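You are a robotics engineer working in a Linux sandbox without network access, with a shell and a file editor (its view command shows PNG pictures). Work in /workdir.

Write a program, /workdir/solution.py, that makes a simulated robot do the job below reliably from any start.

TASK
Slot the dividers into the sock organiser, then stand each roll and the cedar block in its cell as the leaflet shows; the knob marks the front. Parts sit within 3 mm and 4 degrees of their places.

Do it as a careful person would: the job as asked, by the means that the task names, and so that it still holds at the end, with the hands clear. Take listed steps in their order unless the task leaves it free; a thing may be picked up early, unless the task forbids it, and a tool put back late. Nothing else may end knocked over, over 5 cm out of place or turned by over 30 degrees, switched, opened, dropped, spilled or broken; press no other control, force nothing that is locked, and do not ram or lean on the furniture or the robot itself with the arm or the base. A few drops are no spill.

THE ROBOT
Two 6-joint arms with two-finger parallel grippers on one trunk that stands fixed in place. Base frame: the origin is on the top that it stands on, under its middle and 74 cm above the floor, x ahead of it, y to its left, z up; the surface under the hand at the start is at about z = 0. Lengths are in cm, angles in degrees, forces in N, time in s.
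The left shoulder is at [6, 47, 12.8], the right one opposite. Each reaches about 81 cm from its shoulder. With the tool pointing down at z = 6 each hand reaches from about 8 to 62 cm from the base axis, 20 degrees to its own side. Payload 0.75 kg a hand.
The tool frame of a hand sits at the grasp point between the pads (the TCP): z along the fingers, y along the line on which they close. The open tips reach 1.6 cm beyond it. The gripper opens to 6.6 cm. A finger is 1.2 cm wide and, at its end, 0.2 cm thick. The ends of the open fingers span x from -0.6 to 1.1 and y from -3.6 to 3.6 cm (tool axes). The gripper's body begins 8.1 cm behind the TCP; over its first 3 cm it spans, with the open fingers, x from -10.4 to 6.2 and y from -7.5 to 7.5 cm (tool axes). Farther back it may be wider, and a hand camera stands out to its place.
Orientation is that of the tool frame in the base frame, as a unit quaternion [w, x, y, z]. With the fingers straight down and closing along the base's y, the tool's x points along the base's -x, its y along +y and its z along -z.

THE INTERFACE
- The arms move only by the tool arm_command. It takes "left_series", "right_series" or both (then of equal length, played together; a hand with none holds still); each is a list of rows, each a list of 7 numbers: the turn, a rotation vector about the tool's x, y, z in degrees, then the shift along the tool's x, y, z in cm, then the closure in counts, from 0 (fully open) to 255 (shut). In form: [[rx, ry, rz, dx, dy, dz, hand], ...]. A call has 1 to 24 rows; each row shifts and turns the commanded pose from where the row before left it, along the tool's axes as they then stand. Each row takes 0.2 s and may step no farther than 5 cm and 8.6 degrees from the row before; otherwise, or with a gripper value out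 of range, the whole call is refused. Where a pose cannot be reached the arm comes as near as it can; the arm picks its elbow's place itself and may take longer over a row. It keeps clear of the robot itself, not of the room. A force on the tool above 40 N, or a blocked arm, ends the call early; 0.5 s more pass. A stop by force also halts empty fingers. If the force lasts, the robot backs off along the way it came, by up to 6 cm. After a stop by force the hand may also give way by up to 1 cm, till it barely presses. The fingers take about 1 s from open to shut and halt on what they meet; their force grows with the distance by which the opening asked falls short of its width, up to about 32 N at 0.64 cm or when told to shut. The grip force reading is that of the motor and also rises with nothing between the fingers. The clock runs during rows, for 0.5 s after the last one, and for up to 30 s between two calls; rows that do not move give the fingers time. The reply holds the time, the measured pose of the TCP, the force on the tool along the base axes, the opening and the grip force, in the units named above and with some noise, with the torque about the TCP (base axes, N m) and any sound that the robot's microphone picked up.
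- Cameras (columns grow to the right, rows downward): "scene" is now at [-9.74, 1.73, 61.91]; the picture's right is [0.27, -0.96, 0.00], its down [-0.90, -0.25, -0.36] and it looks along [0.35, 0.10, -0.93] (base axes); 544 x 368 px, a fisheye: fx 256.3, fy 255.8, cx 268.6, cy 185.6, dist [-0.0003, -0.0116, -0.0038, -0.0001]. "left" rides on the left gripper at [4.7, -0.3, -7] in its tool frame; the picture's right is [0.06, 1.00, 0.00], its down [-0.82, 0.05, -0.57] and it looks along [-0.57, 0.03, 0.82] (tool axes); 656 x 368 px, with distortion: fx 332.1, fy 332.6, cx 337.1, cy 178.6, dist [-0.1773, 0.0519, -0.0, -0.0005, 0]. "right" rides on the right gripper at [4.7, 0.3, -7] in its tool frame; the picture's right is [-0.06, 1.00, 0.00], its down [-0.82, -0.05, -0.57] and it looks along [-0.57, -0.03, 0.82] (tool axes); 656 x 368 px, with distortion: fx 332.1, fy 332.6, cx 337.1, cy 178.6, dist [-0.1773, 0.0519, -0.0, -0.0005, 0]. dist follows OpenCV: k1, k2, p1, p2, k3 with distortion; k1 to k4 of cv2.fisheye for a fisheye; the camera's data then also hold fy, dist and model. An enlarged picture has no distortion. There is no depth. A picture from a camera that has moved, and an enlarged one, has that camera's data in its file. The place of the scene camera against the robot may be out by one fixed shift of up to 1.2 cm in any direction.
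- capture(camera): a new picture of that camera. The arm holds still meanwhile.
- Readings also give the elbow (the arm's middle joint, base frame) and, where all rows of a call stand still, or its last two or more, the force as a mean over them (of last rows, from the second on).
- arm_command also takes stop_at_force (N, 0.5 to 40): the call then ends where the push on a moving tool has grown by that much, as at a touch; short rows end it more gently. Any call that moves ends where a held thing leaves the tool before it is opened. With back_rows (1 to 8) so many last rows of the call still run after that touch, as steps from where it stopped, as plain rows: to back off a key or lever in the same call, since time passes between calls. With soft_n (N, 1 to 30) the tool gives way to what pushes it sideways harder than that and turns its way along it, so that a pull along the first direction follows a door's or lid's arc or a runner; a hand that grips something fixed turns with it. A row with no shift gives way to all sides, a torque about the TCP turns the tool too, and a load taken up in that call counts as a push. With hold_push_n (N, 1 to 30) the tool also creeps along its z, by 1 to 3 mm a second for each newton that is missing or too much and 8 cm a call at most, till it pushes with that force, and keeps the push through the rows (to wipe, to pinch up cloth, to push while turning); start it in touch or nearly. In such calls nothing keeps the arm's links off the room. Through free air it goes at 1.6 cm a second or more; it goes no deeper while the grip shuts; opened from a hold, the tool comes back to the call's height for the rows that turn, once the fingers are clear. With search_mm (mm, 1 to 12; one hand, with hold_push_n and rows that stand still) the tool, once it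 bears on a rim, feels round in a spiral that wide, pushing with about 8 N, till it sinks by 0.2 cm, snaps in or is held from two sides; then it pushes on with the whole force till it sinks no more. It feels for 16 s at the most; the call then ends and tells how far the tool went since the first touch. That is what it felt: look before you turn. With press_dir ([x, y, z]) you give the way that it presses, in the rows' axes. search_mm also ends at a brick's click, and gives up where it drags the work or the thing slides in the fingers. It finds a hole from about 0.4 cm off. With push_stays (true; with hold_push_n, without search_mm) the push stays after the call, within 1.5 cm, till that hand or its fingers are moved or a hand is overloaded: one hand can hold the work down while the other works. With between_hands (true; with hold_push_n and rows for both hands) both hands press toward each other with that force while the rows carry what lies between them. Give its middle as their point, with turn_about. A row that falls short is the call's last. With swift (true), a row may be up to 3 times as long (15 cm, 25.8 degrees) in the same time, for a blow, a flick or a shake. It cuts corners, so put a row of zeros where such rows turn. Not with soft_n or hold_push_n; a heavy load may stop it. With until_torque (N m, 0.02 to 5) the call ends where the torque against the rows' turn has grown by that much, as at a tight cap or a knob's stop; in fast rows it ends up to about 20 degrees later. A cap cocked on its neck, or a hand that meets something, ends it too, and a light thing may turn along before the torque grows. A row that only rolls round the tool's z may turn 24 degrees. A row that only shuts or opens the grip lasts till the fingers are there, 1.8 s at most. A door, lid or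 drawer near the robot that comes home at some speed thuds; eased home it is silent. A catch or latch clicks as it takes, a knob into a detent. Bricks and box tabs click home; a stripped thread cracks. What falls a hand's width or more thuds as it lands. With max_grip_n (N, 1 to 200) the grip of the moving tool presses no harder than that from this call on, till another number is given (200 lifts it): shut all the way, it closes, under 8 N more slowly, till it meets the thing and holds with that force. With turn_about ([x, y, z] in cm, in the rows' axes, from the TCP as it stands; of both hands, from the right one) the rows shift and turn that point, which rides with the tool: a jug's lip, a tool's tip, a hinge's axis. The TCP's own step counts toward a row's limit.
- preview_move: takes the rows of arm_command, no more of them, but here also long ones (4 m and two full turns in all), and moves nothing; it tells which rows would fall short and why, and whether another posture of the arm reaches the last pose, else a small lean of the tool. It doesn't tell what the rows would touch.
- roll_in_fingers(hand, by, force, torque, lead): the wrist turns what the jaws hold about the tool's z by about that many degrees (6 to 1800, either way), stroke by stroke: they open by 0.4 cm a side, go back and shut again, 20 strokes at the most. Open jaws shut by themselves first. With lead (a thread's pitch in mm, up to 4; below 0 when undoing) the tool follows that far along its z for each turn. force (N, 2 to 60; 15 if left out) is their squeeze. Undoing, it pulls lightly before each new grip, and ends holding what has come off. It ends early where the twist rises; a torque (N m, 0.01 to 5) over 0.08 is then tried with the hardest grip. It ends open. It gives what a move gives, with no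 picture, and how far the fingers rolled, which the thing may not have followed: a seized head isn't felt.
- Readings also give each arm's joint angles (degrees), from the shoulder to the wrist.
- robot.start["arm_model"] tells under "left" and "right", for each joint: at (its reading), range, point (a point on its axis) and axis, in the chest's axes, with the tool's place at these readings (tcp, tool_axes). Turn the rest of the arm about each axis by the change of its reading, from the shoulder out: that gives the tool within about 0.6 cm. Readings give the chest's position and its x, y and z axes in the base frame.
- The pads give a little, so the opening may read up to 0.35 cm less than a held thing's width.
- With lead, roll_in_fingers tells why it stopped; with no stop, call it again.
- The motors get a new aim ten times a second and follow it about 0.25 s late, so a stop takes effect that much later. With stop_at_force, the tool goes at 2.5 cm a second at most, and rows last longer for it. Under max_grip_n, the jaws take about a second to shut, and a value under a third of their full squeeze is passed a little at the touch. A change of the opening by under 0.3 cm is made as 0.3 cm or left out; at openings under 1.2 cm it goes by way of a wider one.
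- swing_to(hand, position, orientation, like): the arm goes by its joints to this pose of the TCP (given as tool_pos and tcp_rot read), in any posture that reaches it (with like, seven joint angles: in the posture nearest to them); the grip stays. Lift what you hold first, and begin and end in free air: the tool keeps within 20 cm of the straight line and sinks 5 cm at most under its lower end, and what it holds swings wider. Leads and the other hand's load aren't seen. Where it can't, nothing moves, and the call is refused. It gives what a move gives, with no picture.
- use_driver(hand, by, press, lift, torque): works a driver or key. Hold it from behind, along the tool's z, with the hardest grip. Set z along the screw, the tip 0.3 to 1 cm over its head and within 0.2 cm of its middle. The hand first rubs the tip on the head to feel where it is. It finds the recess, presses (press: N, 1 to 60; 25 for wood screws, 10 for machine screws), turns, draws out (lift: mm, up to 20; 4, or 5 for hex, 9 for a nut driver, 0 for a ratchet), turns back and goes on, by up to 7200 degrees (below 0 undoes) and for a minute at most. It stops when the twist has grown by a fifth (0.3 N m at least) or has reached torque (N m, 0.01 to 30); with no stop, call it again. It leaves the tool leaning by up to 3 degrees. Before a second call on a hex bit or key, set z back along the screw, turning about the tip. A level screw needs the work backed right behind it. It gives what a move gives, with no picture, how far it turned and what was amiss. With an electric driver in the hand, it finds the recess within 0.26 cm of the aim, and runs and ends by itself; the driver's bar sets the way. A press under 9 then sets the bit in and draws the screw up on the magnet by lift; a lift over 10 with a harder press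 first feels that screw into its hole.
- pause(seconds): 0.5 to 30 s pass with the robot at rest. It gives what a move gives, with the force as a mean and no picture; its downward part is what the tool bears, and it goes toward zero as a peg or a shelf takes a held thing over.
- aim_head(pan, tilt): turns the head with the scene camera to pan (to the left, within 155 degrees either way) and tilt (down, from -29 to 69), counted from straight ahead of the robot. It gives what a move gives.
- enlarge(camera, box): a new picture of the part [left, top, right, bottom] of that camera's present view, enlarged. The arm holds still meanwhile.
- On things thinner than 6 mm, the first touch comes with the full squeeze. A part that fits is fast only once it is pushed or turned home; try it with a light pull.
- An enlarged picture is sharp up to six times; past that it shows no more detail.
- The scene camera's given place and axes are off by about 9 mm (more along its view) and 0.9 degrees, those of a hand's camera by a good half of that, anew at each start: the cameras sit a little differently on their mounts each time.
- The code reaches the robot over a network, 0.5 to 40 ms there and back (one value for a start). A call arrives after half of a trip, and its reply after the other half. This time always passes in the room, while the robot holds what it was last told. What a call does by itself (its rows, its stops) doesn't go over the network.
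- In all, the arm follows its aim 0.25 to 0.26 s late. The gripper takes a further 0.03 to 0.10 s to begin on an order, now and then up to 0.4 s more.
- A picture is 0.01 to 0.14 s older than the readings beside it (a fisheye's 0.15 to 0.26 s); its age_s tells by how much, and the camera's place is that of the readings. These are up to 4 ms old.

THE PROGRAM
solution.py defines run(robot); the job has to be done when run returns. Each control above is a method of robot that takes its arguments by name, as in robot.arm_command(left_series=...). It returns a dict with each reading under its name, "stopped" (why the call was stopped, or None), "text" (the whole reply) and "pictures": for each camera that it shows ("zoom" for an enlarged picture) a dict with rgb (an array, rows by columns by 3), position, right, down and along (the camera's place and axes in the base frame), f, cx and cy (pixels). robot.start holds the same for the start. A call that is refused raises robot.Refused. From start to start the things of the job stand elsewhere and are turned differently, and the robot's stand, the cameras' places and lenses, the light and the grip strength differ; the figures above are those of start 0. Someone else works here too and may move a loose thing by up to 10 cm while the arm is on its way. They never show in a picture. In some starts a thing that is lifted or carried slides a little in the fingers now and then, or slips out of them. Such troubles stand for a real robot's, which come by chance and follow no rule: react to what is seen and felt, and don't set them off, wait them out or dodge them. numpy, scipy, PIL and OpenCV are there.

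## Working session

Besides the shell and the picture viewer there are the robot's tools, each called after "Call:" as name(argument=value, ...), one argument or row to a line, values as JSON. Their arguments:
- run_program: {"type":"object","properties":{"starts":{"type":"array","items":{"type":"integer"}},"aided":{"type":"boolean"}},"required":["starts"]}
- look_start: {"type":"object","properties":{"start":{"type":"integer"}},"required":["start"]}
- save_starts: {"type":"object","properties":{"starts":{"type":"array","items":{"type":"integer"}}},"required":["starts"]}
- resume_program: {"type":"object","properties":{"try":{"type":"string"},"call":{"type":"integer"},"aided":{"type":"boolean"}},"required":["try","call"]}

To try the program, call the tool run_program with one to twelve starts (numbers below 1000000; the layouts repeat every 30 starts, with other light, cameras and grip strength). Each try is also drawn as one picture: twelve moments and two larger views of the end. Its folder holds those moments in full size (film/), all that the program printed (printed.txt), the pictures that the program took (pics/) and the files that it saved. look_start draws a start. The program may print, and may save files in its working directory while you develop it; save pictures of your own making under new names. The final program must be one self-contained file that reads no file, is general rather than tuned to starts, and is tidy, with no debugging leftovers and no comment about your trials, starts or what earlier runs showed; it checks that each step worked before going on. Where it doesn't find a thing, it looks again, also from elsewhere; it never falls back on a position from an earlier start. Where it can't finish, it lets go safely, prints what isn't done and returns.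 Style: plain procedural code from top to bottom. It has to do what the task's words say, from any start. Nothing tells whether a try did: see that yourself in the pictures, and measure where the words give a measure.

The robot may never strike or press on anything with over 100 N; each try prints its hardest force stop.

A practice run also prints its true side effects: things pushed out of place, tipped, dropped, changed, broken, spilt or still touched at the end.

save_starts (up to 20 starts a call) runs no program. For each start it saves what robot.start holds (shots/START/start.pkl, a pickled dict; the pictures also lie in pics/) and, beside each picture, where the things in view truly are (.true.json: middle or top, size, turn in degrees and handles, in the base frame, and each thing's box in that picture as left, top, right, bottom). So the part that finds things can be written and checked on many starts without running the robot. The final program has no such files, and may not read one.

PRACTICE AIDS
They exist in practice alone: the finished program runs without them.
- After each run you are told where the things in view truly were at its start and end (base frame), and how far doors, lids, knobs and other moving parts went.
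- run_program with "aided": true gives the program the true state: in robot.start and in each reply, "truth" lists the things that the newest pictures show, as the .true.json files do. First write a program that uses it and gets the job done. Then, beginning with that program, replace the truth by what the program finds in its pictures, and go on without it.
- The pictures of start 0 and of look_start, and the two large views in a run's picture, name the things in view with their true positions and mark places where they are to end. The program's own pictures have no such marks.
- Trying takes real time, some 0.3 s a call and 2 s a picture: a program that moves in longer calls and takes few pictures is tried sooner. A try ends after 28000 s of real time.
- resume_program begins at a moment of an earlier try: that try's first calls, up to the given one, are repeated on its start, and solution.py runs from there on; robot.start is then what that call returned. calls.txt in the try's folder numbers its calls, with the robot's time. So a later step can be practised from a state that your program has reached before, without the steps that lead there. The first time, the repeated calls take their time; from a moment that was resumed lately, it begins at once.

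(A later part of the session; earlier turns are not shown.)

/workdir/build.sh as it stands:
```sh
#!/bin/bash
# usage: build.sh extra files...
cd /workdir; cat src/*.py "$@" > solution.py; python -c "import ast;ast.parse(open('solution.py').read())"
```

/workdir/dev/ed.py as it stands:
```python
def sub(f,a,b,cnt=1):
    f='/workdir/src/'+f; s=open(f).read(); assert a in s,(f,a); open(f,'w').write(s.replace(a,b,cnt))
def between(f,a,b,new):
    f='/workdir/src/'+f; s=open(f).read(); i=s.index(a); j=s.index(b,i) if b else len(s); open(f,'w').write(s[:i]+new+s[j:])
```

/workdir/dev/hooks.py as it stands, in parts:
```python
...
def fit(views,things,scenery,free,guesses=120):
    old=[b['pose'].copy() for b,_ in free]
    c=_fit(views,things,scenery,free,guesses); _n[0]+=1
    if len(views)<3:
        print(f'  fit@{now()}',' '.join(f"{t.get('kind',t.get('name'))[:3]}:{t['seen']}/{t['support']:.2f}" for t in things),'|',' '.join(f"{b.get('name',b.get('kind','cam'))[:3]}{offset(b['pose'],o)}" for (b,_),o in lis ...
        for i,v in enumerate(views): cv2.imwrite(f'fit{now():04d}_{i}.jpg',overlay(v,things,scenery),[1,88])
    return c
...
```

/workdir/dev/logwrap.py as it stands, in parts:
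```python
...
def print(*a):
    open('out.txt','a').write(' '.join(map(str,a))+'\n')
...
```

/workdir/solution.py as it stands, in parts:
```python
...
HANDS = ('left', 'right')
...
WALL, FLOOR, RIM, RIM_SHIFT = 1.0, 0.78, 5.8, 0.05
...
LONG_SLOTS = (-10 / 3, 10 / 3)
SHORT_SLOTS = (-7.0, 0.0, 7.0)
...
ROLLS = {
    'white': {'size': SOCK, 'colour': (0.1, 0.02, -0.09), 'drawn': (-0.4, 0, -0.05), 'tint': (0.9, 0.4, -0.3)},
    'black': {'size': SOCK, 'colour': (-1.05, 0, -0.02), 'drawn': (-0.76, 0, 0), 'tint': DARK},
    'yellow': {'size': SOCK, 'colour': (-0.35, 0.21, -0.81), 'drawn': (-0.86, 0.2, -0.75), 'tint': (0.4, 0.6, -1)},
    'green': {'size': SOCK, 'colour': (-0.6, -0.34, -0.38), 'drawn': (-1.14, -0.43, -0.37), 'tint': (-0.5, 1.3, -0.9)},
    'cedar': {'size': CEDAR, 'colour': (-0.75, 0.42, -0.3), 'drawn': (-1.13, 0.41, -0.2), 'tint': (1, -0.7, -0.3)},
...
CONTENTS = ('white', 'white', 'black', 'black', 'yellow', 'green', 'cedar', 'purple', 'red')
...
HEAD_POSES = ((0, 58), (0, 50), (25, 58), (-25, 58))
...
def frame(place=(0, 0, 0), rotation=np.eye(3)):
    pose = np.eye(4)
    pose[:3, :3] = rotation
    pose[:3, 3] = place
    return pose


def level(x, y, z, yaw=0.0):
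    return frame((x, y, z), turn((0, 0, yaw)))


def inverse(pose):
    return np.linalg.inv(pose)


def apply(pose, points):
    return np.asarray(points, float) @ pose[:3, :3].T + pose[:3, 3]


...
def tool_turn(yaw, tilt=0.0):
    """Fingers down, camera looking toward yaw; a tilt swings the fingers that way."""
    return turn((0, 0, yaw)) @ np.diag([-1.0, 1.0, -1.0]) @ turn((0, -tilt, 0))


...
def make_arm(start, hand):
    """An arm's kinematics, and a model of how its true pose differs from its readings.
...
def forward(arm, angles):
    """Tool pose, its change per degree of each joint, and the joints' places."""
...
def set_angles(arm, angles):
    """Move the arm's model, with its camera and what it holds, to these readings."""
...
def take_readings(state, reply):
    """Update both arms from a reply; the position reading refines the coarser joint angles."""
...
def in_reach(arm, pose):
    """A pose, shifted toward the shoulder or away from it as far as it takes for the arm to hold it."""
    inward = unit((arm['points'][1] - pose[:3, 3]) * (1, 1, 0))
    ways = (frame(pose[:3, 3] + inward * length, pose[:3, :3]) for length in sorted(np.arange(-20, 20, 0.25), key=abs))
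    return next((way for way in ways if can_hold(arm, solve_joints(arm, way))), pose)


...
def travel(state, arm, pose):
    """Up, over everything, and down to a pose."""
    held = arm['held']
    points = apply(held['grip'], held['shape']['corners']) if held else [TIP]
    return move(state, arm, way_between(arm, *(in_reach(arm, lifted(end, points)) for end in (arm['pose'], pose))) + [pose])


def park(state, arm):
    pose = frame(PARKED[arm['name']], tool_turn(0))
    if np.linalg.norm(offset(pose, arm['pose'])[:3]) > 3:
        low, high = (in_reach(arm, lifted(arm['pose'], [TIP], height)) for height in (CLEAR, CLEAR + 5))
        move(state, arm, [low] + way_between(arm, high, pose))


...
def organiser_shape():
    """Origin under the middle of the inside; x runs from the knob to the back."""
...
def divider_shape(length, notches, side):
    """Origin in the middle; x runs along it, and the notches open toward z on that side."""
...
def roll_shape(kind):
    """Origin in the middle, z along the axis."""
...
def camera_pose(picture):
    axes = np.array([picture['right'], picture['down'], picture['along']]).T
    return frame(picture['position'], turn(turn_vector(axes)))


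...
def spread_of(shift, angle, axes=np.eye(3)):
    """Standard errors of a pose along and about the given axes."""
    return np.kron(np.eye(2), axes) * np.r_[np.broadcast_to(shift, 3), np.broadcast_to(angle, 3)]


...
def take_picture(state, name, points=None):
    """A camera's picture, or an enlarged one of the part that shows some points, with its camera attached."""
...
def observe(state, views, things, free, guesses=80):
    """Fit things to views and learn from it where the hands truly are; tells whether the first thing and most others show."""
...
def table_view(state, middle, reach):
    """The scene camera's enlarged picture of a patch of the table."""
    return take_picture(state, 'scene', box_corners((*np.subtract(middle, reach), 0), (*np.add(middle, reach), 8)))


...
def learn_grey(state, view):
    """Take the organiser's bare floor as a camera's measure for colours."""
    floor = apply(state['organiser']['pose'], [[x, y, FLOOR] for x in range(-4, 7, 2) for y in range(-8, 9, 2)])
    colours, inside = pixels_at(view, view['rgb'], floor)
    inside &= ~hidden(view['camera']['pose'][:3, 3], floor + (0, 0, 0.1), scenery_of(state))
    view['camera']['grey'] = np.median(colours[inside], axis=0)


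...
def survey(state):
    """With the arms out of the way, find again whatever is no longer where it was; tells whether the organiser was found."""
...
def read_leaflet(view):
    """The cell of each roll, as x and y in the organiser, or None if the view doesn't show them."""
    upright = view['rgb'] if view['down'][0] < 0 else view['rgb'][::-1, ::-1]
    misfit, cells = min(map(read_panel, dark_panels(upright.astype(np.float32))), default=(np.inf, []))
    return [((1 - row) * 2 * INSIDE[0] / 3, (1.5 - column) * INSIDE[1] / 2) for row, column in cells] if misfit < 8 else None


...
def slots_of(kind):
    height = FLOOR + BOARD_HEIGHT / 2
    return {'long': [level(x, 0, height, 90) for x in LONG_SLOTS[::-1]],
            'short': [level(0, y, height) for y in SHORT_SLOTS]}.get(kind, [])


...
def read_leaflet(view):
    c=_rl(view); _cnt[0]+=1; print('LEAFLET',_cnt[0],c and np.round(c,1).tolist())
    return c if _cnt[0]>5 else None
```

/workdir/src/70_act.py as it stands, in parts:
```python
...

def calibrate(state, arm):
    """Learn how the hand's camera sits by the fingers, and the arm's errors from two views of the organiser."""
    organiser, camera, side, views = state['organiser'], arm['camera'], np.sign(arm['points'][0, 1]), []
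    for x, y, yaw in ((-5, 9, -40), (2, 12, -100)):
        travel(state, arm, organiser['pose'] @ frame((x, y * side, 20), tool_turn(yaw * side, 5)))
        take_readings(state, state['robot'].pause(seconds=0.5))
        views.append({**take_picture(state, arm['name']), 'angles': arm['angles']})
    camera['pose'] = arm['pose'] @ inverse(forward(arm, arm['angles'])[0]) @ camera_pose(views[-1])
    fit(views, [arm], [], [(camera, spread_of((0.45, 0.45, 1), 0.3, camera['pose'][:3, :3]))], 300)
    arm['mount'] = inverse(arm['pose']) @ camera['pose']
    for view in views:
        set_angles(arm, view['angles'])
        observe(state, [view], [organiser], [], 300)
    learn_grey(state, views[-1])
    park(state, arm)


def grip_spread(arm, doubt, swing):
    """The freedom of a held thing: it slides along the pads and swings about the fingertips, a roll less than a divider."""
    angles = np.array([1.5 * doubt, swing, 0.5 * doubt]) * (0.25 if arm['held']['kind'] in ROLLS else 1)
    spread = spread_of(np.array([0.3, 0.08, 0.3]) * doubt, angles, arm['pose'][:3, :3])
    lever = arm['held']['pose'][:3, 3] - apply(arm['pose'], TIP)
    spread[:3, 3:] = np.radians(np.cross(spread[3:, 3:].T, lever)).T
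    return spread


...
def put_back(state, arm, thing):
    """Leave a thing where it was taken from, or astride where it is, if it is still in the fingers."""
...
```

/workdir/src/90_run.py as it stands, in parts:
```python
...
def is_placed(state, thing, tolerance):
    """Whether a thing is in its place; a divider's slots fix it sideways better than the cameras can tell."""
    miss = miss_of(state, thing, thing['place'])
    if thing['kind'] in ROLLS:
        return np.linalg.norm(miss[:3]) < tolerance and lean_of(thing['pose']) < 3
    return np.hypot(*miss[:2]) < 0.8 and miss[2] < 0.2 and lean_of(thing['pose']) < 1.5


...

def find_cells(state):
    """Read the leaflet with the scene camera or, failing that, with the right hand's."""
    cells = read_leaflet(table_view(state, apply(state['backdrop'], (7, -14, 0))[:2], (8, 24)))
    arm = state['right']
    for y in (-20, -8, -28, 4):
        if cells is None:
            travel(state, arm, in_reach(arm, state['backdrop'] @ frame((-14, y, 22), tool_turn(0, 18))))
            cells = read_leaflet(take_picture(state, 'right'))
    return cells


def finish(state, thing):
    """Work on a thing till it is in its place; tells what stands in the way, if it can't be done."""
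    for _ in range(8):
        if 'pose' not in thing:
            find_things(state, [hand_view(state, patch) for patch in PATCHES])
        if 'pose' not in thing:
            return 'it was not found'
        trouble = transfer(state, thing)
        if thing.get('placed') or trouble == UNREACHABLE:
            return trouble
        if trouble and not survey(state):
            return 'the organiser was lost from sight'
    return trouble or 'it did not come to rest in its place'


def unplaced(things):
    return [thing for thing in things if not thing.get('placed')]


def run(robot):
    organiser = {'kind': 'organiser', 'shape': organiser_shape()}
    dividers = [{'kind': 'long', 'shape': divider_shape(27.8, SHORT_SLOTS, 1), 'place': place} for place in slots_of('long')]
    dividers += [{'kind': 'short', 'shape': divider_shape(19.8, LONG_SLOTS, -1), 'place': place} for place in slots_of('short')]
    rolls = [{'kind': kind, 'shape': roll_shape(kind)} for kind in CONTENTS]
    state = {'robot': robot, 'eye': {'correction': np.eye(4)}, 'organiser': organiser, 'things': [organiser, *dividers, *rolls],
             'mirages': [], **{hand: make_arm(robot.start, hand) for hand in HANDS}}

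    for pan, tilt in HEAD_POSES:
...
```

View /workdir/view/a.png

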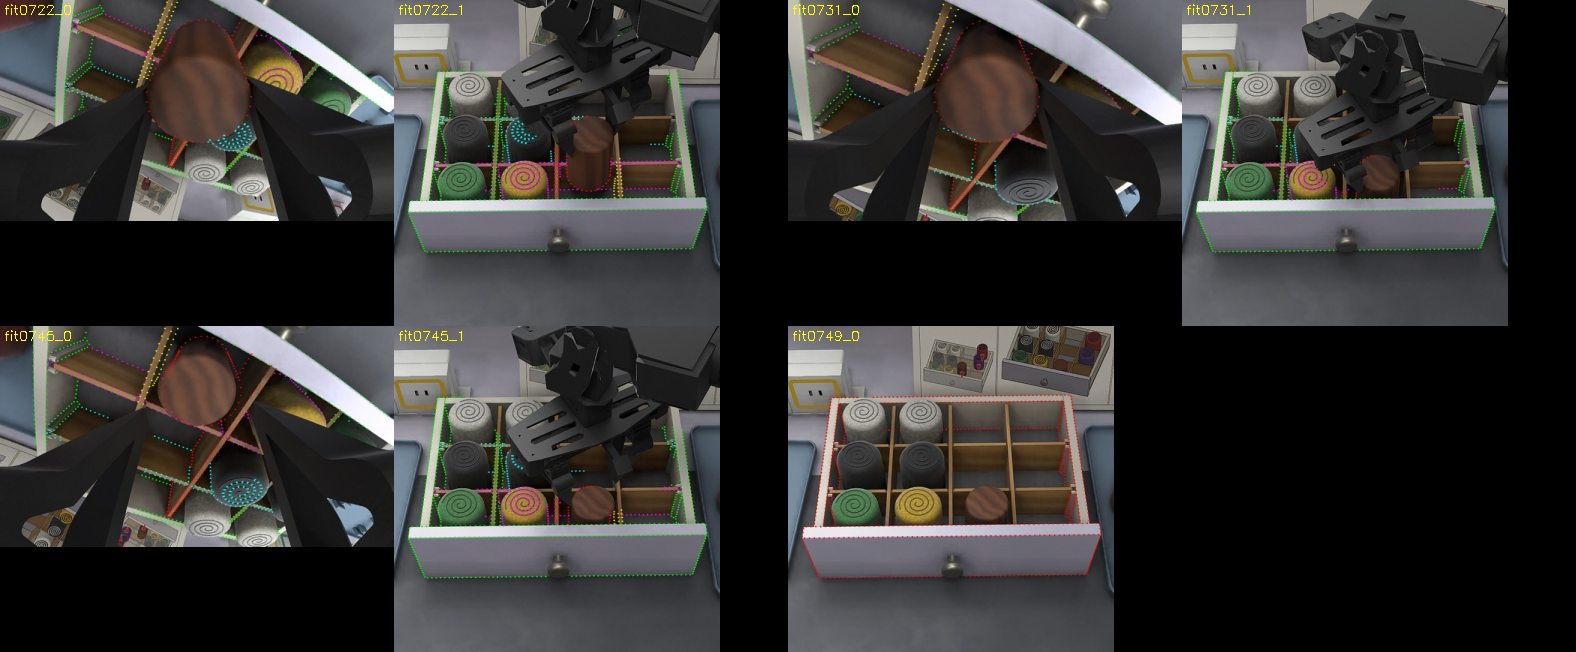

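```bash
cd /workdir && grep -h -m6 "fit@[123][0-9] " runs/026_*/out.txt | cut -c1-60 | grep -E "(rig|lef|org):" | awk '{printf "%s %s; ", $1,$2} END {print ""}'; grep -h "fit@[123][0-9] \(rig\|lef\)" runs/02[1-6]_*/out.txt | awk '{print $2}' | cut -d/ -f2 | sort | sed -n '1,5p;$p' | tr '\n' ' '
cat > /tmp/e.py <<'E'
exec(open('dev/ed.py').read())
between('70_act.py','def calibrate','def grip_spread','''def calibrate(state, arm):
    """Learn how the hand's camera sits by the fingers, and the arm's errors from the organiser; tells whether that showed."""
    organiser, camera, side, views = state['organiser'], arm['camera'], np.sign(arm['points'][0, 1]), []
    for x, y, yaw in ((-5, 9, -40), (2, 12, -100)):
        travel(state, arm, organiser['pose'] @ frame((x, y * side, 20), tool_turn(yaw * side, 5)))
        take_readings(state, state['robot'].pause(seconds=0.5))
        views.append({**take_picture(state, arm['name']), 'angles': arm['angles']})
    camera['pose'] = arm['pose'] @ inverse(forward(arm, arm['angles'])[0]) @ camera_pose(views[-1])
    fit(views, [arm], [], [(camera, spread_of((0.45, 0.45, 1), 0.3, camera['pose'][:3, :3]))], 300)
    arm['mount'] = inverse(arm['pose']) @ camera['pose']
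    for view in views:
        set_angles(arm, view['angles'])
        shown = observe(state, [view], [organiser], [], 300)
    if shown:
        learn_grey(state, views[-1])
    park(state, arm)
    return shown


''')
between('90_run.py','def find_cells','def finish','''def find_cells(state):
    """Read the leaflet behind the organiser with the scene camera or, failing that, with a hand's."""
    cells = None
    for y in (-14, 14):
        cells = cells or read_leaflet(table_view(state, apply(state['backdrop'], (7, y, 0))[:2], (8, 24)))
    for hand, places in (('right', (-27, -19, -9)), ('left', (27, 19, 9))):
        for y in places:
            if not cells:
                travel(state, state[hand], in_reach(state[hand], state['backdrop'] @ frame((-14, y, 22), tool_turn(0, 18))))
                cells = read_leaflet(take_picture(state, hand))
        park(state, state[hand])
    return cells


''')
between('90_run.py','def run(robot)',None,'''def get_ready(state):
    """Find the things and calibrate both hands; tells what went wrong, if anything did."""
    for pan, tilt in HEAD_POSES:
        take_readings(state, state['robot'].aim_head(pan=pan, tilt=tilt))
        if survey(state) and all(calibrate(state, state[hand]) for hand in HANDS[::-1]):
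            return None
    return 'the cameras could not make out the organiser'


def fill(state, dividers, rolls):
    """Slot the dividers in, then stand the rolls; after each round, check all of them with the hands clear."""
    for _ in range(6):
        state['mirages'] = []
        if 'place' not in rolls[0]:
            for roll, cell in zip(rolls, find_cells(state) or []):
                roll['place'] = level(*cell, FLOOR + roll['shape']['height'] / 2)
        for thing in unplaced(dividers) or unplaced(rolls):
            thing['trouble'] = finish(state, thing) if 'place' in thing else 'the leaflet could not be read'
            if not thing.get('placed') and thing['kind'] not in ROLLS:
                break
        if not survey(state):
            return 'the organiser was lost from sight'
        for thing in dividers + rolls:
            thing['placed'] = 'pose' in thing and 'place' in thing and is_placed(state, thing, 0.21)
        if not unplaced(dividers + rolls):
            break
    return None


def run(robot):
    organiser = {'kind': 'organiser', 'shape': organiser_shape()}
    dividers = [{'kind': 'long', 'shape': divider_shape(27.8, SHORT_SLOTS, 1), 'place': place} for place in slots_of('long')]
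    dividers += [{'kind': 'short', 'shape': divider_shape(19.8, LONG_SLOTS, -1), 'place': place} for place in slots_of('short')]
    rolls = [{'kind': kind, 'shape': roll_shape(kind)} for kind in CONTENTS]
    state = {'robot': robot, 'eye': {'correction': np.eye(4)}, 'organiser': organiser, 'things': [organiser, *dividers, *rolls],
             'mirages': [], **{hand: make_arm(robot.start, hand) for hand in HANDS}}

    try:
        trouble = get_ready(state) or fill(state, dividers, rolls)
    except robot.Refused as refusal:
        trouble = f'the robot refused a call ({refusal})'
        take_readings(state, robot.pause(seconds=0.5))
        for arm in (state[hand] for hand in HANDS):
            arm['aim'] = arm['angles']
            if arm['held']:
                put_back(state, arm, arm['held'])
            park(state, arm)

    if trouble:
        print(f'Stopped early: {trouble}.')
    for thing in unplaced(dividers + rolls):
        name = 'block' if thing['kind'] == 'cedar' else 'roll' if thing['kind'] in ROLLS else 'divider'
        print(f"Not done: a {thing['kind']} {name}; {thing.get('trouble') or 'it is not in its place'}.")
    if not trouble and not unplaced(dividers + rolls):
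        print('Done: all dividers and rolls are in their places.')
''')
E
python /tmp/e.py; cat dev/logwrap.py; ./build.sh dev/logwrap.py dev/hooks.py; python -c "import ast;ast.parse(open('solution.py').read())"
```

```text
fit@17 rig:94/0.96; fit@17 org:364/0.80; fit@17 org:503/0.81; fit@25 lef:94/0.90; fit@25 org:405/0.77; fit@25 org:437/0.84; fit@17 rig:96/0.89; fit@17 org:394/0.76; fit@17 org:426/0.83; fit@24 lef:96/0.93; fit@24 org:391/0.78; fit@24 org:423/0.81; fit@17 rig:92/0.97; fit@17 org:380/0.77; fit@17 org:441/0.84; fit@25 lef:96/0.91; fit@25 org:382/0.76; fit@25 org:465/0.82; fit@17 rig:96/0.93; fit@17 org:434/0.80; fit@17 org:425/0.82; fit@25 lef:96/0.87; fit@25 org:416/0.75; fit@25 org:401/0.83; 
0.64 0.83 0.85 0.86 0.87 0.98 

import pickle, time
np.set_printoptions(precision=2,suppress=True,linewidth=200)
class Log:
    def __init__(s,robot): s.robot=robot; s.log=[('start',{},robot.start)]; s.start=robot.start; s.Refused=robot.Refused
    def __getattr__(s,n):
        def f(**k):
            r=getattr(s.robot,n)(**k); s.log.append((n,k,{**r,'pictures':{c:{a:b for a,b in p.items() if a!='rgb'} for c,p in r.get('pictures',{}).items()}}))
            if r.get('stopped'): print('STOP',len(s.log)-1,r['stopped'])
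            if 'sound' in r.get('text','') or 'thud' in r.get('text',''): print('SOUND',len(s.log)-1,[l for l in r['text'].split('\n') if 'sound' in l or 'thud' in l])
            return r
        return f
    def save(s): pickle.dump(s.log,open('log.pkl','wb'))
_p=print
def print(*a):
    open('out.txt','a').write(' '.join(map(str,a))+'\n')
_run=run
def run(robot):
    robot=Log(robot); t0=time.process_time(); t1=time.time()
    try: _run(robot)
    finally: robot.save(); print('cpu',round(time.process_time()-t0),'wall',round(time.time()-t1))
def describe(p):
    g=p['grip']; return f"{p['arm']['name'][0]} c{p['cost']:.1f} al{apply(g,TIP)[0]:.1f} ti{np.degrees(np.arctan2(g[0,2],-g[2,2])):.0f} yaw{yaw_of(p['start']):.0f}>{yaw_of(p['goal']):.0f} {p['start'][:2,3].round()}>{p['goal'][:2,3].round()}"
```

Call:
run_program(
  starts=[30,31,32,33,34,35,36,37,38,39,40,41],
  aided=true,
)

```text
start 30: the program ran to its end; ended at 905 s after 721 calls; force stops 0; side effects: none; picture: runs/027_start30/film.png
truly, at the start (base frame, cm): sock organiser middle [31.5, 2.0, 4.4], turned -90.0 degrees; long divider middle [37.8, 33.8, 2.9], turned -90.0 degrees; long divider middle [33.8, 33.8, 2.9], turned -90.0 degrees; short divider middle [29.8, 33.8, 2.9], turned -90.0 degrees; short divider middle [25.8, 33.9, 2.9], turned -90.0 degrees; short divider middle [21.8, 33.9, 2.9], turned -90.0 degrees; sock roll middle [30.5, -37.2, 4.0], turned -90.0 degrees; sock roll middle [38.7, -20.8, 4.0], turned -90.0 degrees; sock roll middle [22.3, -29.0, 4.0], turned -90.0 degrees; sock roll middle [38.7, -37.2, 4.0], turned -90.0 degrees; sock roll middle [38.7, -29.0, 4.0], turned -90.0 degrees; sock roll middle [22.3, -37.2, 4.0], turned -90.0 degrees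; rolled tie middle [30.5, -20.8, 4.2], turned -90.0 degrees; rolled tie middle [22.3, -20.8, 4.2], turned -90.0 degrees; cedar block middle [30.5, -29.0, 3.9], turned -90.0 degrees; sock tray middle [30.5, -29.0, 0.6], turned -90.0 degrees
truly, at the end (base frame, cm): sock organiser middle [31.5, 2.0, 4.4], turned -90.0 degrees; long divider middle [29.4, 2.0, 3.3], turned -90.0 degrees; long divider middle [36.0, 2.0, 3.3], turned -90.0 degrees; short divider middle [32.6, 9.0, 3.3], turned 0.0 degrees; short divider middle [32.7, 2.0, 3.3], turned 0.0 degrees; short divider middle [32.7, -5.0, 3.3], turned 180.0 degrees; sock roll middle [39.5, 12.4, 4.4], turned -13.0 degrees; sock roll middle [39.5, 5.4, 4.4], turned -89.0 degrees; sock roll middle [32.6, 12.7, 4.4], turned 3.0 degrees; sock roll middle [32.7, 5.3, 4.4], turned -59.0 degrees; sock roll middle [26.1, 12.4, 4.4], turned -29.0 degrees; sock roll middle [26.1, 5.5, 4.4], turned 91.0 degrees; rolled tie middle [39.4, -8.7, 4.6], turned -120.0 degrees; rolled tie middle [32.8, -8.5, 4.6], turned -88.0 degrees; cedar block middle [26.0, -1.5, 4.3], turned -88.0 degrees; socket bar switch middle [48.9, 29.8, 8.1], turned to -6.0 degrees (shut -6.0, open 6.0)
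truly, parts that move: socket bar switch turns from -6 (shut) to 6 (open) degrees: -6 at the start, -6 to -6 on the way, -6 at the end

start 31: the program ran to its end; ended at 889 s after 722 calls; force stops 0; side effects: none; picture: runs/027_start31/film.png
truly, at the start (base frame, cm): sock organiser middle [31.2, -1.8, 4.4], turned -91.0 degrees; long divider middle [38.0, 30.0, 2.9], turned -90.0 degrees; long divider middle [34.0, 30.0, 2.9], turned -90.0 degrees; short divider middle [30.0, 30.0, 2.9], turned -90.0 degrees; short divider middle [26.0, 30.0, 2.9], turned -90.0 degrees; short divider middle [22.0, 30.0, 2.9], turned -90.0 degrees; sock roll middle [30.5, -42.2, 4.0], turned -90.0 degrees; sock roll middle [38.7, -25.8, 4.0], turned -90.0 degrees; sock roll middle [22.3, -34.0, 4.0], turned -90.0 degrees; sock roll middle [38.7, -42.2, 4.0], turned -90.0 degrees; sock roll middle [38.7, -34.0, 4.0], turned -90.0 degrees; sock roll middle [22.3, -42.2, 4.0], turned -90.0 degrees; rolled tie middle [30.5, -25.8, 4.2], turned -90.0 degrees; rolled tie middle [22.3, -25.8, 4.2], turned -90.0 degrees; cedar block middle [30.5, -34.0, 3.9], turned -90.0 degrees; sock tray middle [30.5, -34.0, 0.6], turned -90.0 degrees
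truly, at the end (base frame, cm): sock organiser middle [31.2, -1.8, 4.4], turned -91.0 degrees; long divider middle [29.1, -1.8, 3.3], turned -91.0 degrees; long divider middle [35.8, -1.9, 3.3], turned -91.0 degrees; short divider middle [32.6, 5.1, 3.3], turned -1.0 degrees; short divider middle [32.4, -1.8, 3.3], turned -1.0 degrees; short divider middle [32.3, -8.8, 3.3], turned -1.0 degrees; sock roll middle [39.2, 1.7, 4.4], turned -76.0 degrees; sock roll middle [39.3, 8.7, 4.4], turned -77.0 degrees; sock roll middle [32.5, 1.8, 4.4], turned -136.0 degrees; sock roll middle [32.5, 8.9, 4.4], turned -43.0 degrees; sock roll middle [25.8, 8.8, 4.4], turned 29.0 degrees; sock roll middle [25.8, 1.8, 4.4], turned -61.0 degrees; rolled tie middle [39.0, -12.3, 4.6], turned -121.0 degrees; rolled tie middle [32.4, -12.3, 4.6], turned -91.0 degrees; cedar block middle [25.6, -5.3, 4.3], turned -77.0 degrees; sock tray middle [30.5, -34.0, 0.6], turned -90.0 degrees
truly, parts that move: socket bar switch turns from -6 (shut) to 6 (open) degrees: -6 at the start, -6 to -6 on the way, -6 at the end

start 32: the program ran to its end; ended at 884 s after 648 calls; force stops 3, the hardest at 51 N; side effects: none; picture: runs/027_start32/film.png
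truly, at the start (base frame, cm): sock organiser middle [36.5, -8.0, 4.4], turned -90.0 degrees; long divider middle [43.0, 25.0, 2.9], turned -90.0 degrees; long divider middle [39.0, 25.0, 2.9], turned -90.0 degrees; short divider middle [35.0, 25.0, 2.9], turned -90.0 degrees; short divider middle [31.0, 25.0, 2.9], turned -90.0 degrees; short divider middle [27.0, 25.0, 2.9], turned -90.0 degrees; sock roll middle [35.5, -47.2, 4.0], turned -90.0 degrees; sock roll middle [43.7, -30.8, 4.0], turned -90.0 degrees; sock roll middle [27.3, -39.0, 4.0], turned -90.0 degrees; sock roll middle [43.7, -47.2, 4.0], turned -90.0 degrees; sock roll middle [43.7, -39.0, 4.0], turned -90.0 degrees; sock roll middle [27.3, -47.2, 4.0], turned -90.0 degrees; rolled tie middle [36.1, -29.4, 4.2], turned -89.0 degrees; rolled tie middle [27.3, -30.8, 4.2], turned -90.0 degrees; cedar block middle [35.5, -39.0, 3.9], turned -90.0 degrees; sock tray middle [35.5, -39.0, 0.6], turned -90.0 degrees
truly, at the end (base frame, cm): sock organiser middle [36.1, -14.6, 4.4], turned -90.0 degrees; long divider middle [40.6, -14.7, 3.5], turned -90.0 degrees; long divider middle [34.1, -27.4, 8.6], turned -90.0 degrees; short divider middle [34.8, 24.9, 2.9], turned -90.0 degrees; short divider middle [37.4, -27.1, 8.2], turned -173.0 degrees; short divider middle [37.4, -21.4, 5.8], turned 174.0 degrees; sock roll middle [35.7, -50.5, 4.0], turned -89.0 degrees; sock roll middle [43.6, -34.0, 4.0], turned -89.0 degrees; sock roll middle [27.3, -42.4, 4.0], turned -89.0 degrees; sock roll middle [43.9, -50.4, 4.0], turned -89.0 degrees; sock roll middle [43.8, -42.2, 4.0], turned -89.0 degrees; sock roll middle [27.5, -50.7, 4.0], turned -89.0 degrees; rolled tie middle [36.2, -33.2,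 4.3], turned -85.0 degrees; rolled tie middle [27.2, -34.3, 4.2], turned -89.0 degrees; cedar block middle [35.6, -42.3, 3.9], turned -89.0 degrees; sock tray middle [35.6, -42.3, 0.6], turned -89.0 degrees
truly, parts that move: socket bar switch turns from -6 (shut) to 6 (open) degrees: -6 at the start, -6 to -6 on the way, -6 at the end

start 33: the program ran to its end; ended at 1043 s after 849 calls; force stops 0; side effects: none; picture: runs/027_start33/film.png
truly, at the start (base frame, cm): sock organiser middle [36.5, 2.0, 4.4], turned -90.0 degrees; long divider middle [44.6, 34.7, 2.9], turned -88.0 degrees; long divider middle [40.6, 34.5, 2.9], turned -88.0 degrees; short divider middle [36.6, 34.4, 2.9], turned -88.0 degrees; short divider middle [32.6, 34.3, 2.9], turned -88.0 degrees; short divider middle [28.6, 34.1, 2.9], turned -88.0 degrees; sock roll middle [35.5, -37.2, 4.0], turned -90.0 degrees; sock roll middle [43.7, -20.8, 4.0], turned -90.0 degrees; sock roll middle [27.3, -29.0, 4.0], turned -90.0 degrees; sock roll middle [43.7, -37.2, 4.0], turned -90.0 degrees; sock roll middle [43.7, -29.0, 4.0], turned -90.0 degrees; sock roll middle [27.3, -37.2, 4.0], turned -90.0 degrees; rolled tie middle [35.5, -20.8, 4.2], turned -90.0 degrees; rolled tie middle [27.3, -20.8, 4.2], turned -90.0 degrees; cedar block middle [35.5, -29.0, 3.9], turned -90.0 degrees; sock tray middle [35.5, -29.0, 0.6], turned -90.0 degrees
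truly, at the end (base frame, cm): sock organiser middle [36.5, 2.0, 4.4], turned -90.0 degrees; long divider middle [34.3, 2.1, 3.3], turned -90.0 degrees; long divider middle [41.0, 2.1, 3.3], turned -90.0 degrees; short divider middle [37.6, 9.1, 3.3], turned 0.0 degrees; short divider middle [37.7, 2.1, 3.3], turned 0.0 degrees; short divider middle [37.7, -4.9, 3.3], turned -180.0 degrees; sock roll middle [44.4, 12.5, 4.4], turned -30.0 degrees; sock roll middle [44.4, 5.4, 4.4], turned -64.0 degrees; sock roll middle [37.7, 12.6, 4.4], turned -30.0 degrees; sock roll middle [37.7, 5.6, 4.4], turned -60.0 degrees; sock roll middle [31.0, 12.5, 4.4], turned 20.0 degrees; sock roll middle [31.0, 5.5, 4.4], turned 30.0 degrees; rolled tie middle [44.5, -8.6, 4.6], turned -120.0 degrees; rolled tie middle [37.7, -8.5, 4.6], turned -90.0 degrees; cedar block middle [30.9, -1.5, 4.3], turned -88.0 degrees; divider tray middle [36.1, 34.4, 1.0], turned -88.0 degrees
truly, parts that move: socket bar switch turns from -6 (shut) to 6 (open) degrees: -6 at the start, -6 to -6 on the way, -6 at the end

start 34: the program ran to its end; ended at 1043 s after 848 calls; force stops 0; side effects: none; picture: runs/027_start34/film.png
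truly, at the start (base frame, cm): sock organiser middle [36.5, 2.0, 4.4], turned -90.0 degrees; long divider middle [43.9, 34.9, 2.9], turned -88.0 degrees; long divider middle [39.9, 34.7, 2.9], turned -88.0 degrees; short divider middle [35.9, 34.5, 2.9], turned -88.0 degrees; short divider middle [31.9, 34.4, 2.9], turned -88.0 degrees; short divider middle [27.9, 34.2, 2.9], turned -88.0 degrees; sock roll middle [35.5, -37.2, 4.0], turned -90.0 degrees; sock roll middle [43.7, -20.8, 4.0], turned -90.0 degrees; sock roll middle [27.3, -29.0, 4.0], turned -90.0 degrees; sock roll middle [43.7, -37.2, 4.0], turned -90.0 degrees; sock roll middle [43.7, -29.0, 4.0], turned -90.0 degrees; sock roll middle [27.3, -37.2, 4.0], turned -90.0 degrees; rolled tie middle [35.5, -20.8, 4.2], turned -90.0 degrees; rolled tie middle [27.3, -20.8, 4.2], turned -90.0 degrees; cedar block middle [35.5, -29.0, 3.9], turned -90.0 degrees; sock tray middle [35.5, -29.0, 0.6], turned -90.0 degrees
truly, at the end (base frame, cm): sock organiser middle [36.6, 1.9, 4.4], turned -90.0 degrees; long divider middle [41.1, 1.8, 3.3], turned -90.0 degrees; long divider middle [34.4, 1.8, 3.3], turned -90.0 degrees; short divider middle [37.8, 8.8, 3.3], turned 0.0 degrees; short divider middle [37.8, 1.8, 3.3], turned 0.0 degrees; short divider middle [37.8, -5.2, 3.3], turned -180.0 degrees; sock roll middle [44.4, 5.5, 4.4], turned -91.0 degrees; sock roll middle [44.5, 12.3, 4.4], turned -81.0 degrees; sock roll middle [37.8, 5.5, 4.4], turned 0.0 degrees; sock roll middle [37.9, 12.4, 4.4], turned 12.0 degrees; sock roll middle [31.0, 12.4, 4.4], turned 30.0 degrees; sock roll middle [31.2, 5.4, 4.4], turned -169.0 degrees; rolled tie middle [44.6, -8.6, 4.6], turned -123.0 degrees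; rolled tie middle [37.8, -8.6, 4.6], turned -90.0 degrees; cedar block middle [31.2, -1.5, 4.3], turned -90.0 degrees; divider tray middle [35.6, 34.5, 1.0], turned -88.0 degrees
truly, parts that move: socket bar switch turns from -6 (shut) to 6 (open) degrees: -6 at the start, -6 to -6 on the way, -6 at the end

start 35: the program ran to its end; ended at 961 s after 764 calls; force stops 0; side effects: none; picture: runs/027_start35/film.png
truly, at the start (base frame, cm): sock organiser middle [36.5, 2.0, 4.4], turned -90.0 degrees; long divider middle [43.0, 35.0, 2.9], turned -90.0 degrees; long divider middle [39.0, 35.0, 2.9], turned -90.0 degrees; short divider middle [35.0, 35.0, 2.9], turned -90.0 degrees; short divider middle [31.0, 35.0, 2.9], turned -90.0 degrees; short divider middle [27.0, 35.0, 2.9], turned -90.0 degrees; sock roll middle [35.5, -37.2, 4.0], turned -90.0 degrees; sock roll middle [43.7, -20.8, 4.0], turned -90.0 degrees; sock roll middle [27.3, -29.0, 4.0], turned -90.0 degrees; sock roll middle [43.7, -37.2, 4.0], turned -90.0 degrees; sock roll middle [43.7, -29.0, 4.0], turned -90.0 degrees; sock roll middle [27.3, -37.2, 4.0], turned -90.0 degrees; rolled tie middle [35.5, -20.8, 4.2], turned -90.0 degrees; rolled tie middle [27.3, -20.8, 4.2], turned -90.0 degrees; cedar block middle [35.5, -29.0, 3.9], turned -90.0 degrees; sock tray middle [35.5, -29.0, 0.6], turned -90.0 degrees
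truly, at the end (base frame, cm): sock organiser middle [36.5, 2.0, 4.4], turned -90.0 degrees; long divider middle [41.1, 2.0, 3.3], turned -90.0 degrees; long divider middle [34.4, 2.0, 3.3], turned -90.0 degrees; short divider middle [37.7, 9.0, 3.3], turned 0.0 degrees; short divider middle [37.7, -5.0, 3.3], turned -180.0 degrees; short divider middle [37.7, 2.0, 3.3], turned -180.0 degrees; sock roll middle [44.4, 5.6, 4.4], turned -90.0 degrees; sock roll middle [44.4, 12.5, 4.4], turned -74.0 degrees; sock roll middle [37.8, 12.5, 4.4], turned -26.0 degrees; sock roll middle [37.6, 5.4, 4.4], turned -41.0 degrees; sock roll middle [31.0, 12.5, 4.4], turned 23.0 degrees; sock roll middle [31.1, 5.4, 4.4], turned -16.0 degrees; rolled tie middle [44.6, -8.6, 4.6], turned -120.0 degrees; rolled tie middle [37.7, -8.6, 4.6], turned -89.0 degrees; cedar block middle [31.1, -1.5, 4.3], turned -90.0 degrees; divider tray middle [34.6, 35.0, 1.0], turned -90.0 degrees
truly, parts that move: socket bar switch turns from -6 (shut) to 6 (open) degrees: -6 at the start, -6 to -6 on the way, -6 at the end

start 36: the program ran to its end; ended at 902 s after 722 calls; force stops 0; side effects: none; picture: runs/027_start36/film.png
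truly, at the start (base frame, cm): sock organiser middle [31.5, 2.0, 4.4], turned -90.0 degrees; long divider middle [38.0, 35.0, 2.9], turned -90.0 degrees; long divider middle [34.0, 35.0, 2.9], turned -90.0 degrees; short divider middle [30.0, 35.0, 2.9], turned -90.0 degrees; short divider middle [26.0, 35.0, 2.9], turned -90.0 degrees; short divider middle [22.0, 35.0, 2.9], turned -90.0 degrees; sock roll middle [30.5, -37.2, 4.0], turned -90.0 degrees; sock roll middle [38.7, -20.8, 4.0], turned -90.0 degrees; sock roll middle [22.3, -29.0, 4.0], turned -90.0 degrees; sock roll middle [38.7, -37.2, 4.0], turned -90.0 degrees; sock roll middle [38.7, -29.0, 4.0], turned -90.0 degrees; sock roll middle [22.3, -37.2, 4.0], turned -90.0 degrees; rolled tie middle [30.5, -20.8, 4.2], turned -90.0 degrees; rolled tie middle [22.3, -20.8, 4.2], turned -90.0 degrees; cedar block middle [30.5, -29.0, 3.9], turned -90.0 degrees; sock tray middle [30.5, -29.0, 0.6], turned -90.0 degrees
truly, at the end (base frame, cm): sock organiser middle [31.5, 2.0, 4.4], turned -90.0 degrees; long divider middle [29.4, 2.0, 3.3], turned -90.0 degrees; long divider middle [36.1, 2.0, 3.3], turned -90.0 degrees; short divider middle [32.7, 9.0, 3.3], turned 0.0 degrees; short divider middle [32.7, 2.0, 3.3], turned 0.0 degrees; short divider middle [32.7, -5.0, 3.3], turned -180.0 degrees; sock roll middle [39.4, 12.4, 4.4], turned -32.0 degrees; sock roll middle [39.5, 5.6, 4.4], turned -84.0 degrees; sock roll middle [32.6, 12.7, 4.4], turned -11.0 degrees; sock roll middle [32.7, 5.5, 4.4], turned -57.0 degrees; sock roll middle [26.0, 12.6, 4.4], turned 16.0 degrees; sock roll middle [26.1, 5.5, 4.4], turned 60.0 degrees; rolled tie middle [39.4, -8.5, 4.6], turned -120.0 degrees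; rolled tie middle [32.9, -8.5, 4.6], turned -89.0 degrees; cedar block middle [26.1, -1.7, 4.3], turned -89.0 degrees; divider tray middle [29.9, 35.0, 1.0], turned -90.0 degrees
truly, parts that move: socket bar switch turns from -6 (shut) to 6 (open) degrees: -6 at the start, -6 to -6 on the way, -6 at the end

start 37: the program ran to its end; ended at 865 s after 668 calls; force stops 0; side effects: none; picture: runs/027_start37/film.png
truly, at the start (base frame, cm): sock organiser middle [36.5, 2.0, 4.4], turned -90.0 degrees; long divider middle [43.0, 35.0, 2.9], turned -90.0 degrees; long divider middle [39.0, 35.0, 2.9], turned -90.0 degrees; short divider middle [35.0, 35.0, 2.9], turned -90.0 degrees; short divider middle [31.0, 35.0, 2.9], turned -90.0 degrees; short divider middle [27.0, 35.0, 2.9], turned -90.0 degrees; sock roll middle [35.5, -37.2, 4.0], turned -90.0 degrees; sock roll middle [43.7, -20.8, 4.0], turned -90.0 degrees; sock roll middle [27.3, -29.0, 4.0], turned -90.0 degrees; sock roll middle [43.7, -37.2, 4.0], turned -90.0 degrees; sock roll middle [43.7, -29.0, 4.0], turned -90.0 degrees; sock roll middle [27.3, -37.2, 4.0], turned -90.0 degrees; rolled tie middle [35.5, -20.8, 4.2], turned -90.0 degrees; rolled tie middle [27.3, -20.8, 4.2], turned -90.0 degrees; cedar block middle [35.5, -29.0, 3.9], turned -90.0 degrees; sock tray middle [35.5, -29.0, 0.6], turned -90.0 degrees
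truly, at the end (base frame, cm): sock organiser middle [36.5, 2.0, 4.4], turned -90.0 degrees; long divider middle [41.0, 2.1, 3.3], turned -90.0 degrees; long divider middle [34.4, 2.1, 3.3], turned -90.0 degrees; short divider middle [37.7, 9.0, 3.3], turned 0.0 degrees; short divider middle [37.7, 2.0, 3.3], turned 0.0 degrees; short divider middle [37.7, -5.0, 3.3], turned 180.0 degrees; sock roll middle [44.3, 5.6, 4.4], turned -77.0 degrees; sock roll middle [44.3, 12.6, 4.4], turned -31.0 degrees; sock roll middle [37.7, 12.5, 4.4], turned -31.0 degrees; sock roll middle [37.7, 5.4, 4.4], turned -61.0 degrees; sock roll middle [31.1, 12.6, 4.4], turned 14.0 degrees; sock roll middle [31.1, 5.5, 4.4], turned 45.0 degrees; rolled tie middle [44.5, -8.5, 4.6], turned -121.0 degrees; rolled tie middle [37.8, -8.5, 4.6], turned -91.0 degrees; cedar block middle [31.0, -1.5, 4.3], turned -91.0 degrees; divider tray middle [35.3, 35.0, 1.0], turned -90.0 degrees
truly, parts that move: socket bar switch turns from -6 (shut) to 6 (open) degrees: -6 at the start, -6 to -6 on the way, -6 at the end

start 38: the program ran to its end; ended at 987 s after 773 calls; force stops 0; side effects: none; picture: runs/027_start38/film.png
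truly, at the start (base frame, cm): sock organiser middle [36.5, 2.0, 4.4], turned -90.0 degrees; long divider middle [43.8, 34.3, 2.9], turned -88.0 degrees; long divider middle [39.8, 34.1, 2.9], turned -88.0 degrees; short divider middle [35.8, 34.0, 2.9], turned -88.0 degrees; short divider middle [31.8, 33.9, 2.9], turned -88.0 degrees; short divider middle [27.8, 33.8, 2.9], turned -88.0 degrees; sock roll middle [35.5, -37.2, 4.0], turned -90.0 degrees; sock roll middle [43.7, -20.8, 4.0], turned -90.0 degrees; sock roll middle [27.3, -29.0, 4.0], turned -90.0 degrees; sock roll middle [43.7, -37.2, 4.0], turned -90.0 degrees; sock roll middle [43.7, -29.0, 4.0], turned -90.0 degrees; sock roll middle [27.3, -37.2, 4.0], turned -90.0 degrees; rolled tie middle [35.5, -20.8, 4.2], turned -90.0 degrees; rolled tie middle [27.3, -20.8, 4.2], turned -90.0 degrees; cedar block middle [35.5, -29.0, 3.9], turned -90.0 degrees; sock tray middle [35.5, -29.0, 0.6], turned -90.0 degrees
truly, at the end (base frame, cm): sock organiser middle [36.5, 2.0, 4.4], turned -90.0 degrees; long divider middle [41.0, 1.9, 3.3], turned -90.0 degrees; long divider middle [34.4, 1.9, 3.3], turned -90.0 degrees; short divider middle [37.7, 8.9, 3.3], turned 0.0 degrees; short divider middle [37.7, 1.9, 3.3], turned 0.0 degrees; short divider middle [37.7, -5.1, 3.3], turned 180.0 degrees; sock roll middle [44.4, 5.4, 4.4], turned -123.0 degrees; sock roll middle [44.3, 12.5, 4.4], turned -75.0 degrees; sock roll middle [37.5, 12.5, 4.4], turned -30.0 degrees; sock roll middle [37.8, 5.6, 4.4], turned -45.0 degrees; sock roll middle [31.0, 12.6, 4.4], turned 15.0 degrees; sock roll middle [31.1, 5.5, 4.4], turned 0.0 degrees; rolled tie middle [44.5, -8.4, 4.6], turned -120.0 degrees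; rolled tie middle [37.8, -8.5, 4.6], turned -89.0 degrees; cedar block middle [31.1, -1.5, 4.3], turned -90.0 degrees; divider tray middle [35.6, 34.0, 1.0], turned -88.0 degrees
truly, parts that move: socket bar switch turns from -6 (shut) to 6 (open) degrees: -6 at the start, -6 to -6 on the way, -6 at the end

start 39: the program ran to its end; ended at 1009 s after 837 calls; force stops 0; side effects: none; picture: runs/027_start39/film.png
truly, at the start (base frame, cm): sock organiser middle [36.7, 2.6, 4.4], turned -90.0 degrees; long divider middle [43.7, 34.7, 2.9], turned -89.0 degrees; long divider middle [39.7, 34.6, 2.9], turned -89.0 degrees; short divider middle [35.7, 34.5, 2.9], turned -89.0 degrees; short divider middle [31.7, 34.4, 2.9], turned -89.0 degrees; short divider middle [27.7, 34.3, 2.9], turned -89.0 degrees; sock roll middle [35.5, -37.2, 4.0], turned -90.0 degrees; sock roll middle [43.7, -20.8, 4.0], turned -90.0 degrees; sock roll middle [27.3, -29.0, 4.0], turned -90.0 degrees; sock roll middle [43.7, -37.2, 4.0], turned -90.0 degrees; sock roll middle [43.7, -29.0, 4.0], turned -90.0 degrees; sock roll middle [27.3, -37.2, 4.0], turned -90.0 degrees; rolled tie middle [35.5, -20.8, 4.2], turned -90.0 degrees; rolled tie middle [27.3, -20.8, 4.2], turned -90.0 degrees; cedar block middle [35.5, -29.0, 3.9], turned -90.0 degrees; sock tray middle [35.5, -29.0, 0.6], turned -90.0 degrees
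truly, at the end (base frame, cm): sock organiser middle [36.7, 2.6, 4.4], turned -90.0 degrees; long divider middle [41.3, 2.7, 3.3], turned -90.0 degrees; long divider middle [34.6, 2.7, 3.3], turned -90.0 degrees; short divider middle [37.9, 9.6, 3.3], turned 0.0 degrees; short divider middle [38.0, 2.6, 3.3], turned 0.0 degrees; short divider middle [38.0, -4.4, 3.3], turned -180.0 degrees; sock roll middle [44.8, 6.1, 4.4], turned -76.0 degrees; sock roll middle [44.6, 13.1, 4.4], turned -31.0 degrees; sock roll middle [38.0, 13.1, 4.4], turned -31.0 degrees; sock roll middle [38.0, 6.0, 4.4], turned -63.0 degrees; sock roll middle [31.3, 13.1, 4.4], turned -1.0 degrees; sock roll middle [31.3, 6.1, 4.4], turned -1.0 degrees; rolled tie middle [44.7, -7.9, 4.6], turned -121.0 degrees; rolled tie middle [38.1, -7.9, 4.6], turned -91.0 degrees; cedar block middle [31.4, -1.0, 4.3], turned -91.0 degrees; divider tray middle [35.5, 34.4, 1.0], turned -89.0 degrees
truly, parts that move: socket bar switch turns from -6 (shut) to 6 (open) degrees: -6 at the start, -6 to -6 on the way, -6 at the end

start 40: the program ran to its end; ended at 814 s after 647 calls; force stops 0; side effects: none; picture: runs/027_start40/film.png
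truly, at the start (base frame, cm): sock organiser middle [31.5, 2.0, 4.4], turned -90.0 degrees; long divider middle [38.0, 35.0, 2.9], turned -90.0 degrees; long divider middle [34.0, 35.0, 2.9], turned -90.0 degrees; short divider middle [30.0, 35.0, 2.9], turned -90.0 degrees; short divider middle [26.0, 35.0, 2.9], turned -90.0 degrees; short divider middle [22.0, 35.0, 2.9], turned -90.0 degrees; sock roll middle [30.5, -37.2, 4.0], turned -90.0 degrees; sock roll middle [38.7, -20.8, 4.0], turned -90.0 degrees; sock roll middle [22.3, -29.0, 4.0], turned -90.0 degrees; sock roll middle [38.7, -37.2, 4.0], turned -90.0 degrees; sock roll middle [38.7, -29.0, 4.0], turned -90.0 degrees; sock roll middle [22.3, -37.2, 4.0], turned -90.0 degrees; rolled tie middle [30.5, -20.8, 4.2], turned -90.0 degrees; rolled tie middle [22.3, -20.8, 4.2], turned -90.0 degrees; cedar block middle [30.5, -29.0, 3.9], turned -90.0 degrees; sock tray middle [30.5, -29.0, 0.6], turned -90.0 degrees
truly, at the end (base frame, cm): sock organiser middle [31.5, 2.0, 4.4], turned -90.0 degrees; long divider middle [29.3, 2.1, 3.3], turned -90.0 degrees; long divider middle [36.0, 2.1, 3.3], turned -90.0 degrees; short divider middle [32.7, 9.1, 3.3], turned 0.0 degrees; short divider middle [32.7, 2.1, 3.3], turned 0.0 degrees; short divider middle [32.7, -4.9, 3.3], turned 180.0 degrees; sock roll middle [39.4, 5.6, 4.4], turned -89.0 degrees; sock roll middle [39.4, 12.5, 4.4], turned -60.0 degrees; sock roll middle [32.7, 12.5, 4.4], turned -14.0 degrees; sock roll middle [32.6, 5.4, 4.4], turned -59.0 degrees; sock roll middle [26.0, 12.5, 4.4], turned 16.0 degrees; sock roll middle [26.1, 5.4, 4.4], turned -44.0 degrees; rolled tie middle [39.4, -8.5, 4.6], turned -119.0 degrees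; rolled tie middle [32.8, -8.4, 4.6], turned -89.0 degrees; cedar block middle [26.1, -1.6, 4.3], turned -89.0 degrees; divider tray middle [29.5, 35.0, 1.0], turned -90.0 degrees
truly, parts that move: socket bar switch turns from -6 (shut) to 6 (open) degrees: -6 at the start, -6 to -6 on the way, -6 at the end

start 41: the program ran to its end; ended at 930 s after 744 calls; force stops 0; side effects: none; picture: runs/027_start41/film.png
truly, at the start (base frame, cm): sock organiser middle [36.5, -3.0, 4.4], turned -90.0 degrees; long divider middle [43.2, 29.5, 2.9], turned -87.0 degrees; long divider middle [39.2, 29.3, 2.9], turned -87.0 degrees; short divider middle [35.2, 29.1, 2.9], turned -87.0 degrees; short divider middle [31.2, 28.9, 2.9], turned -87.0 degrees; short divider middle [27.2, 28.8, 2.9], turned -87.0 degrees; sock roll middle [35.5, -42.2, 4.0], turned -90.0 degrees; sock roll middle [43.7, -25.8, 4.0], turned -90.0 degrees; sock roll middle [27.3, -34.0, 4.0], turned -90.0 degrees; sock roll middle [43.7, -42.2, 4.0], turned -90.0 degrees; sock roll middle [43.7, -34.0, 4.0], turned -90.0 degrees; sock roll middle [27.3, -42.2, 4.0], turned -90.0 degrees; rolled tie middle [35.5, -25.8, 4.2], turned -90.0 degrees; rolled tie middle [27.3, -25.8, 4.2], turned -90.0 degrees; cedar block middle [35.5, -34.0, 3.9], turned -90.0 degrees; sock tray middle [35.5, -34.0, 0.6], turned -90.0 degrees
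truly, at the end (base frame, cm): sock organiser middle [36.6, -3.1, 4.4], turned -90.0 degrees; long divider middle [41.1, -3.2, 3.3], turned -90.0 degrees; long divider middle [34.4, -3.2, 3.3], turned -90.0 degrees; short divider middle [37.8, 3.8, 3.3], turned 0.0 degrees; short divider middle [37.8, -3.2, 3.3], turned 180.0 degrees; short divider middle [37.7, -10.2, 3.3], turned 0.0 degrees; sock roll middle [44.5, 0.4, 4.4], turned -57.0 degrees; sock roll middle [44.4, 7.4, 4.4], turned -30.0 degrees; sock roll middle [37.7, 7.3, 4.4], turned -136.0 degrees; sock roll middle [37.8, 0.4, 4.4], turned -46.0 degrees; sock roll middle [31.1, 7.6, 4.4], turned -1.0 degrees; sock roll middle [31.1, 0.5, 4.4], turned -106.0 degrees; rolled tie middle [44.5, -13.7, 4.6], turned -123.0 degrees; rolled tie middle [37.7, -13.5, 4.6], turned -91.0 degrees; cedar block middle [31.1, -6.4, 4.3], turned -90.0 degrees; sock tray middle [35.5, -34.0, 0.6], turned -90.0 degrees
truly, parts that move: socket bar switch turns from -6 (shut) to 6 (open) degrees: -6 at the start, -6 to -6 on the way, -6 at the end
```

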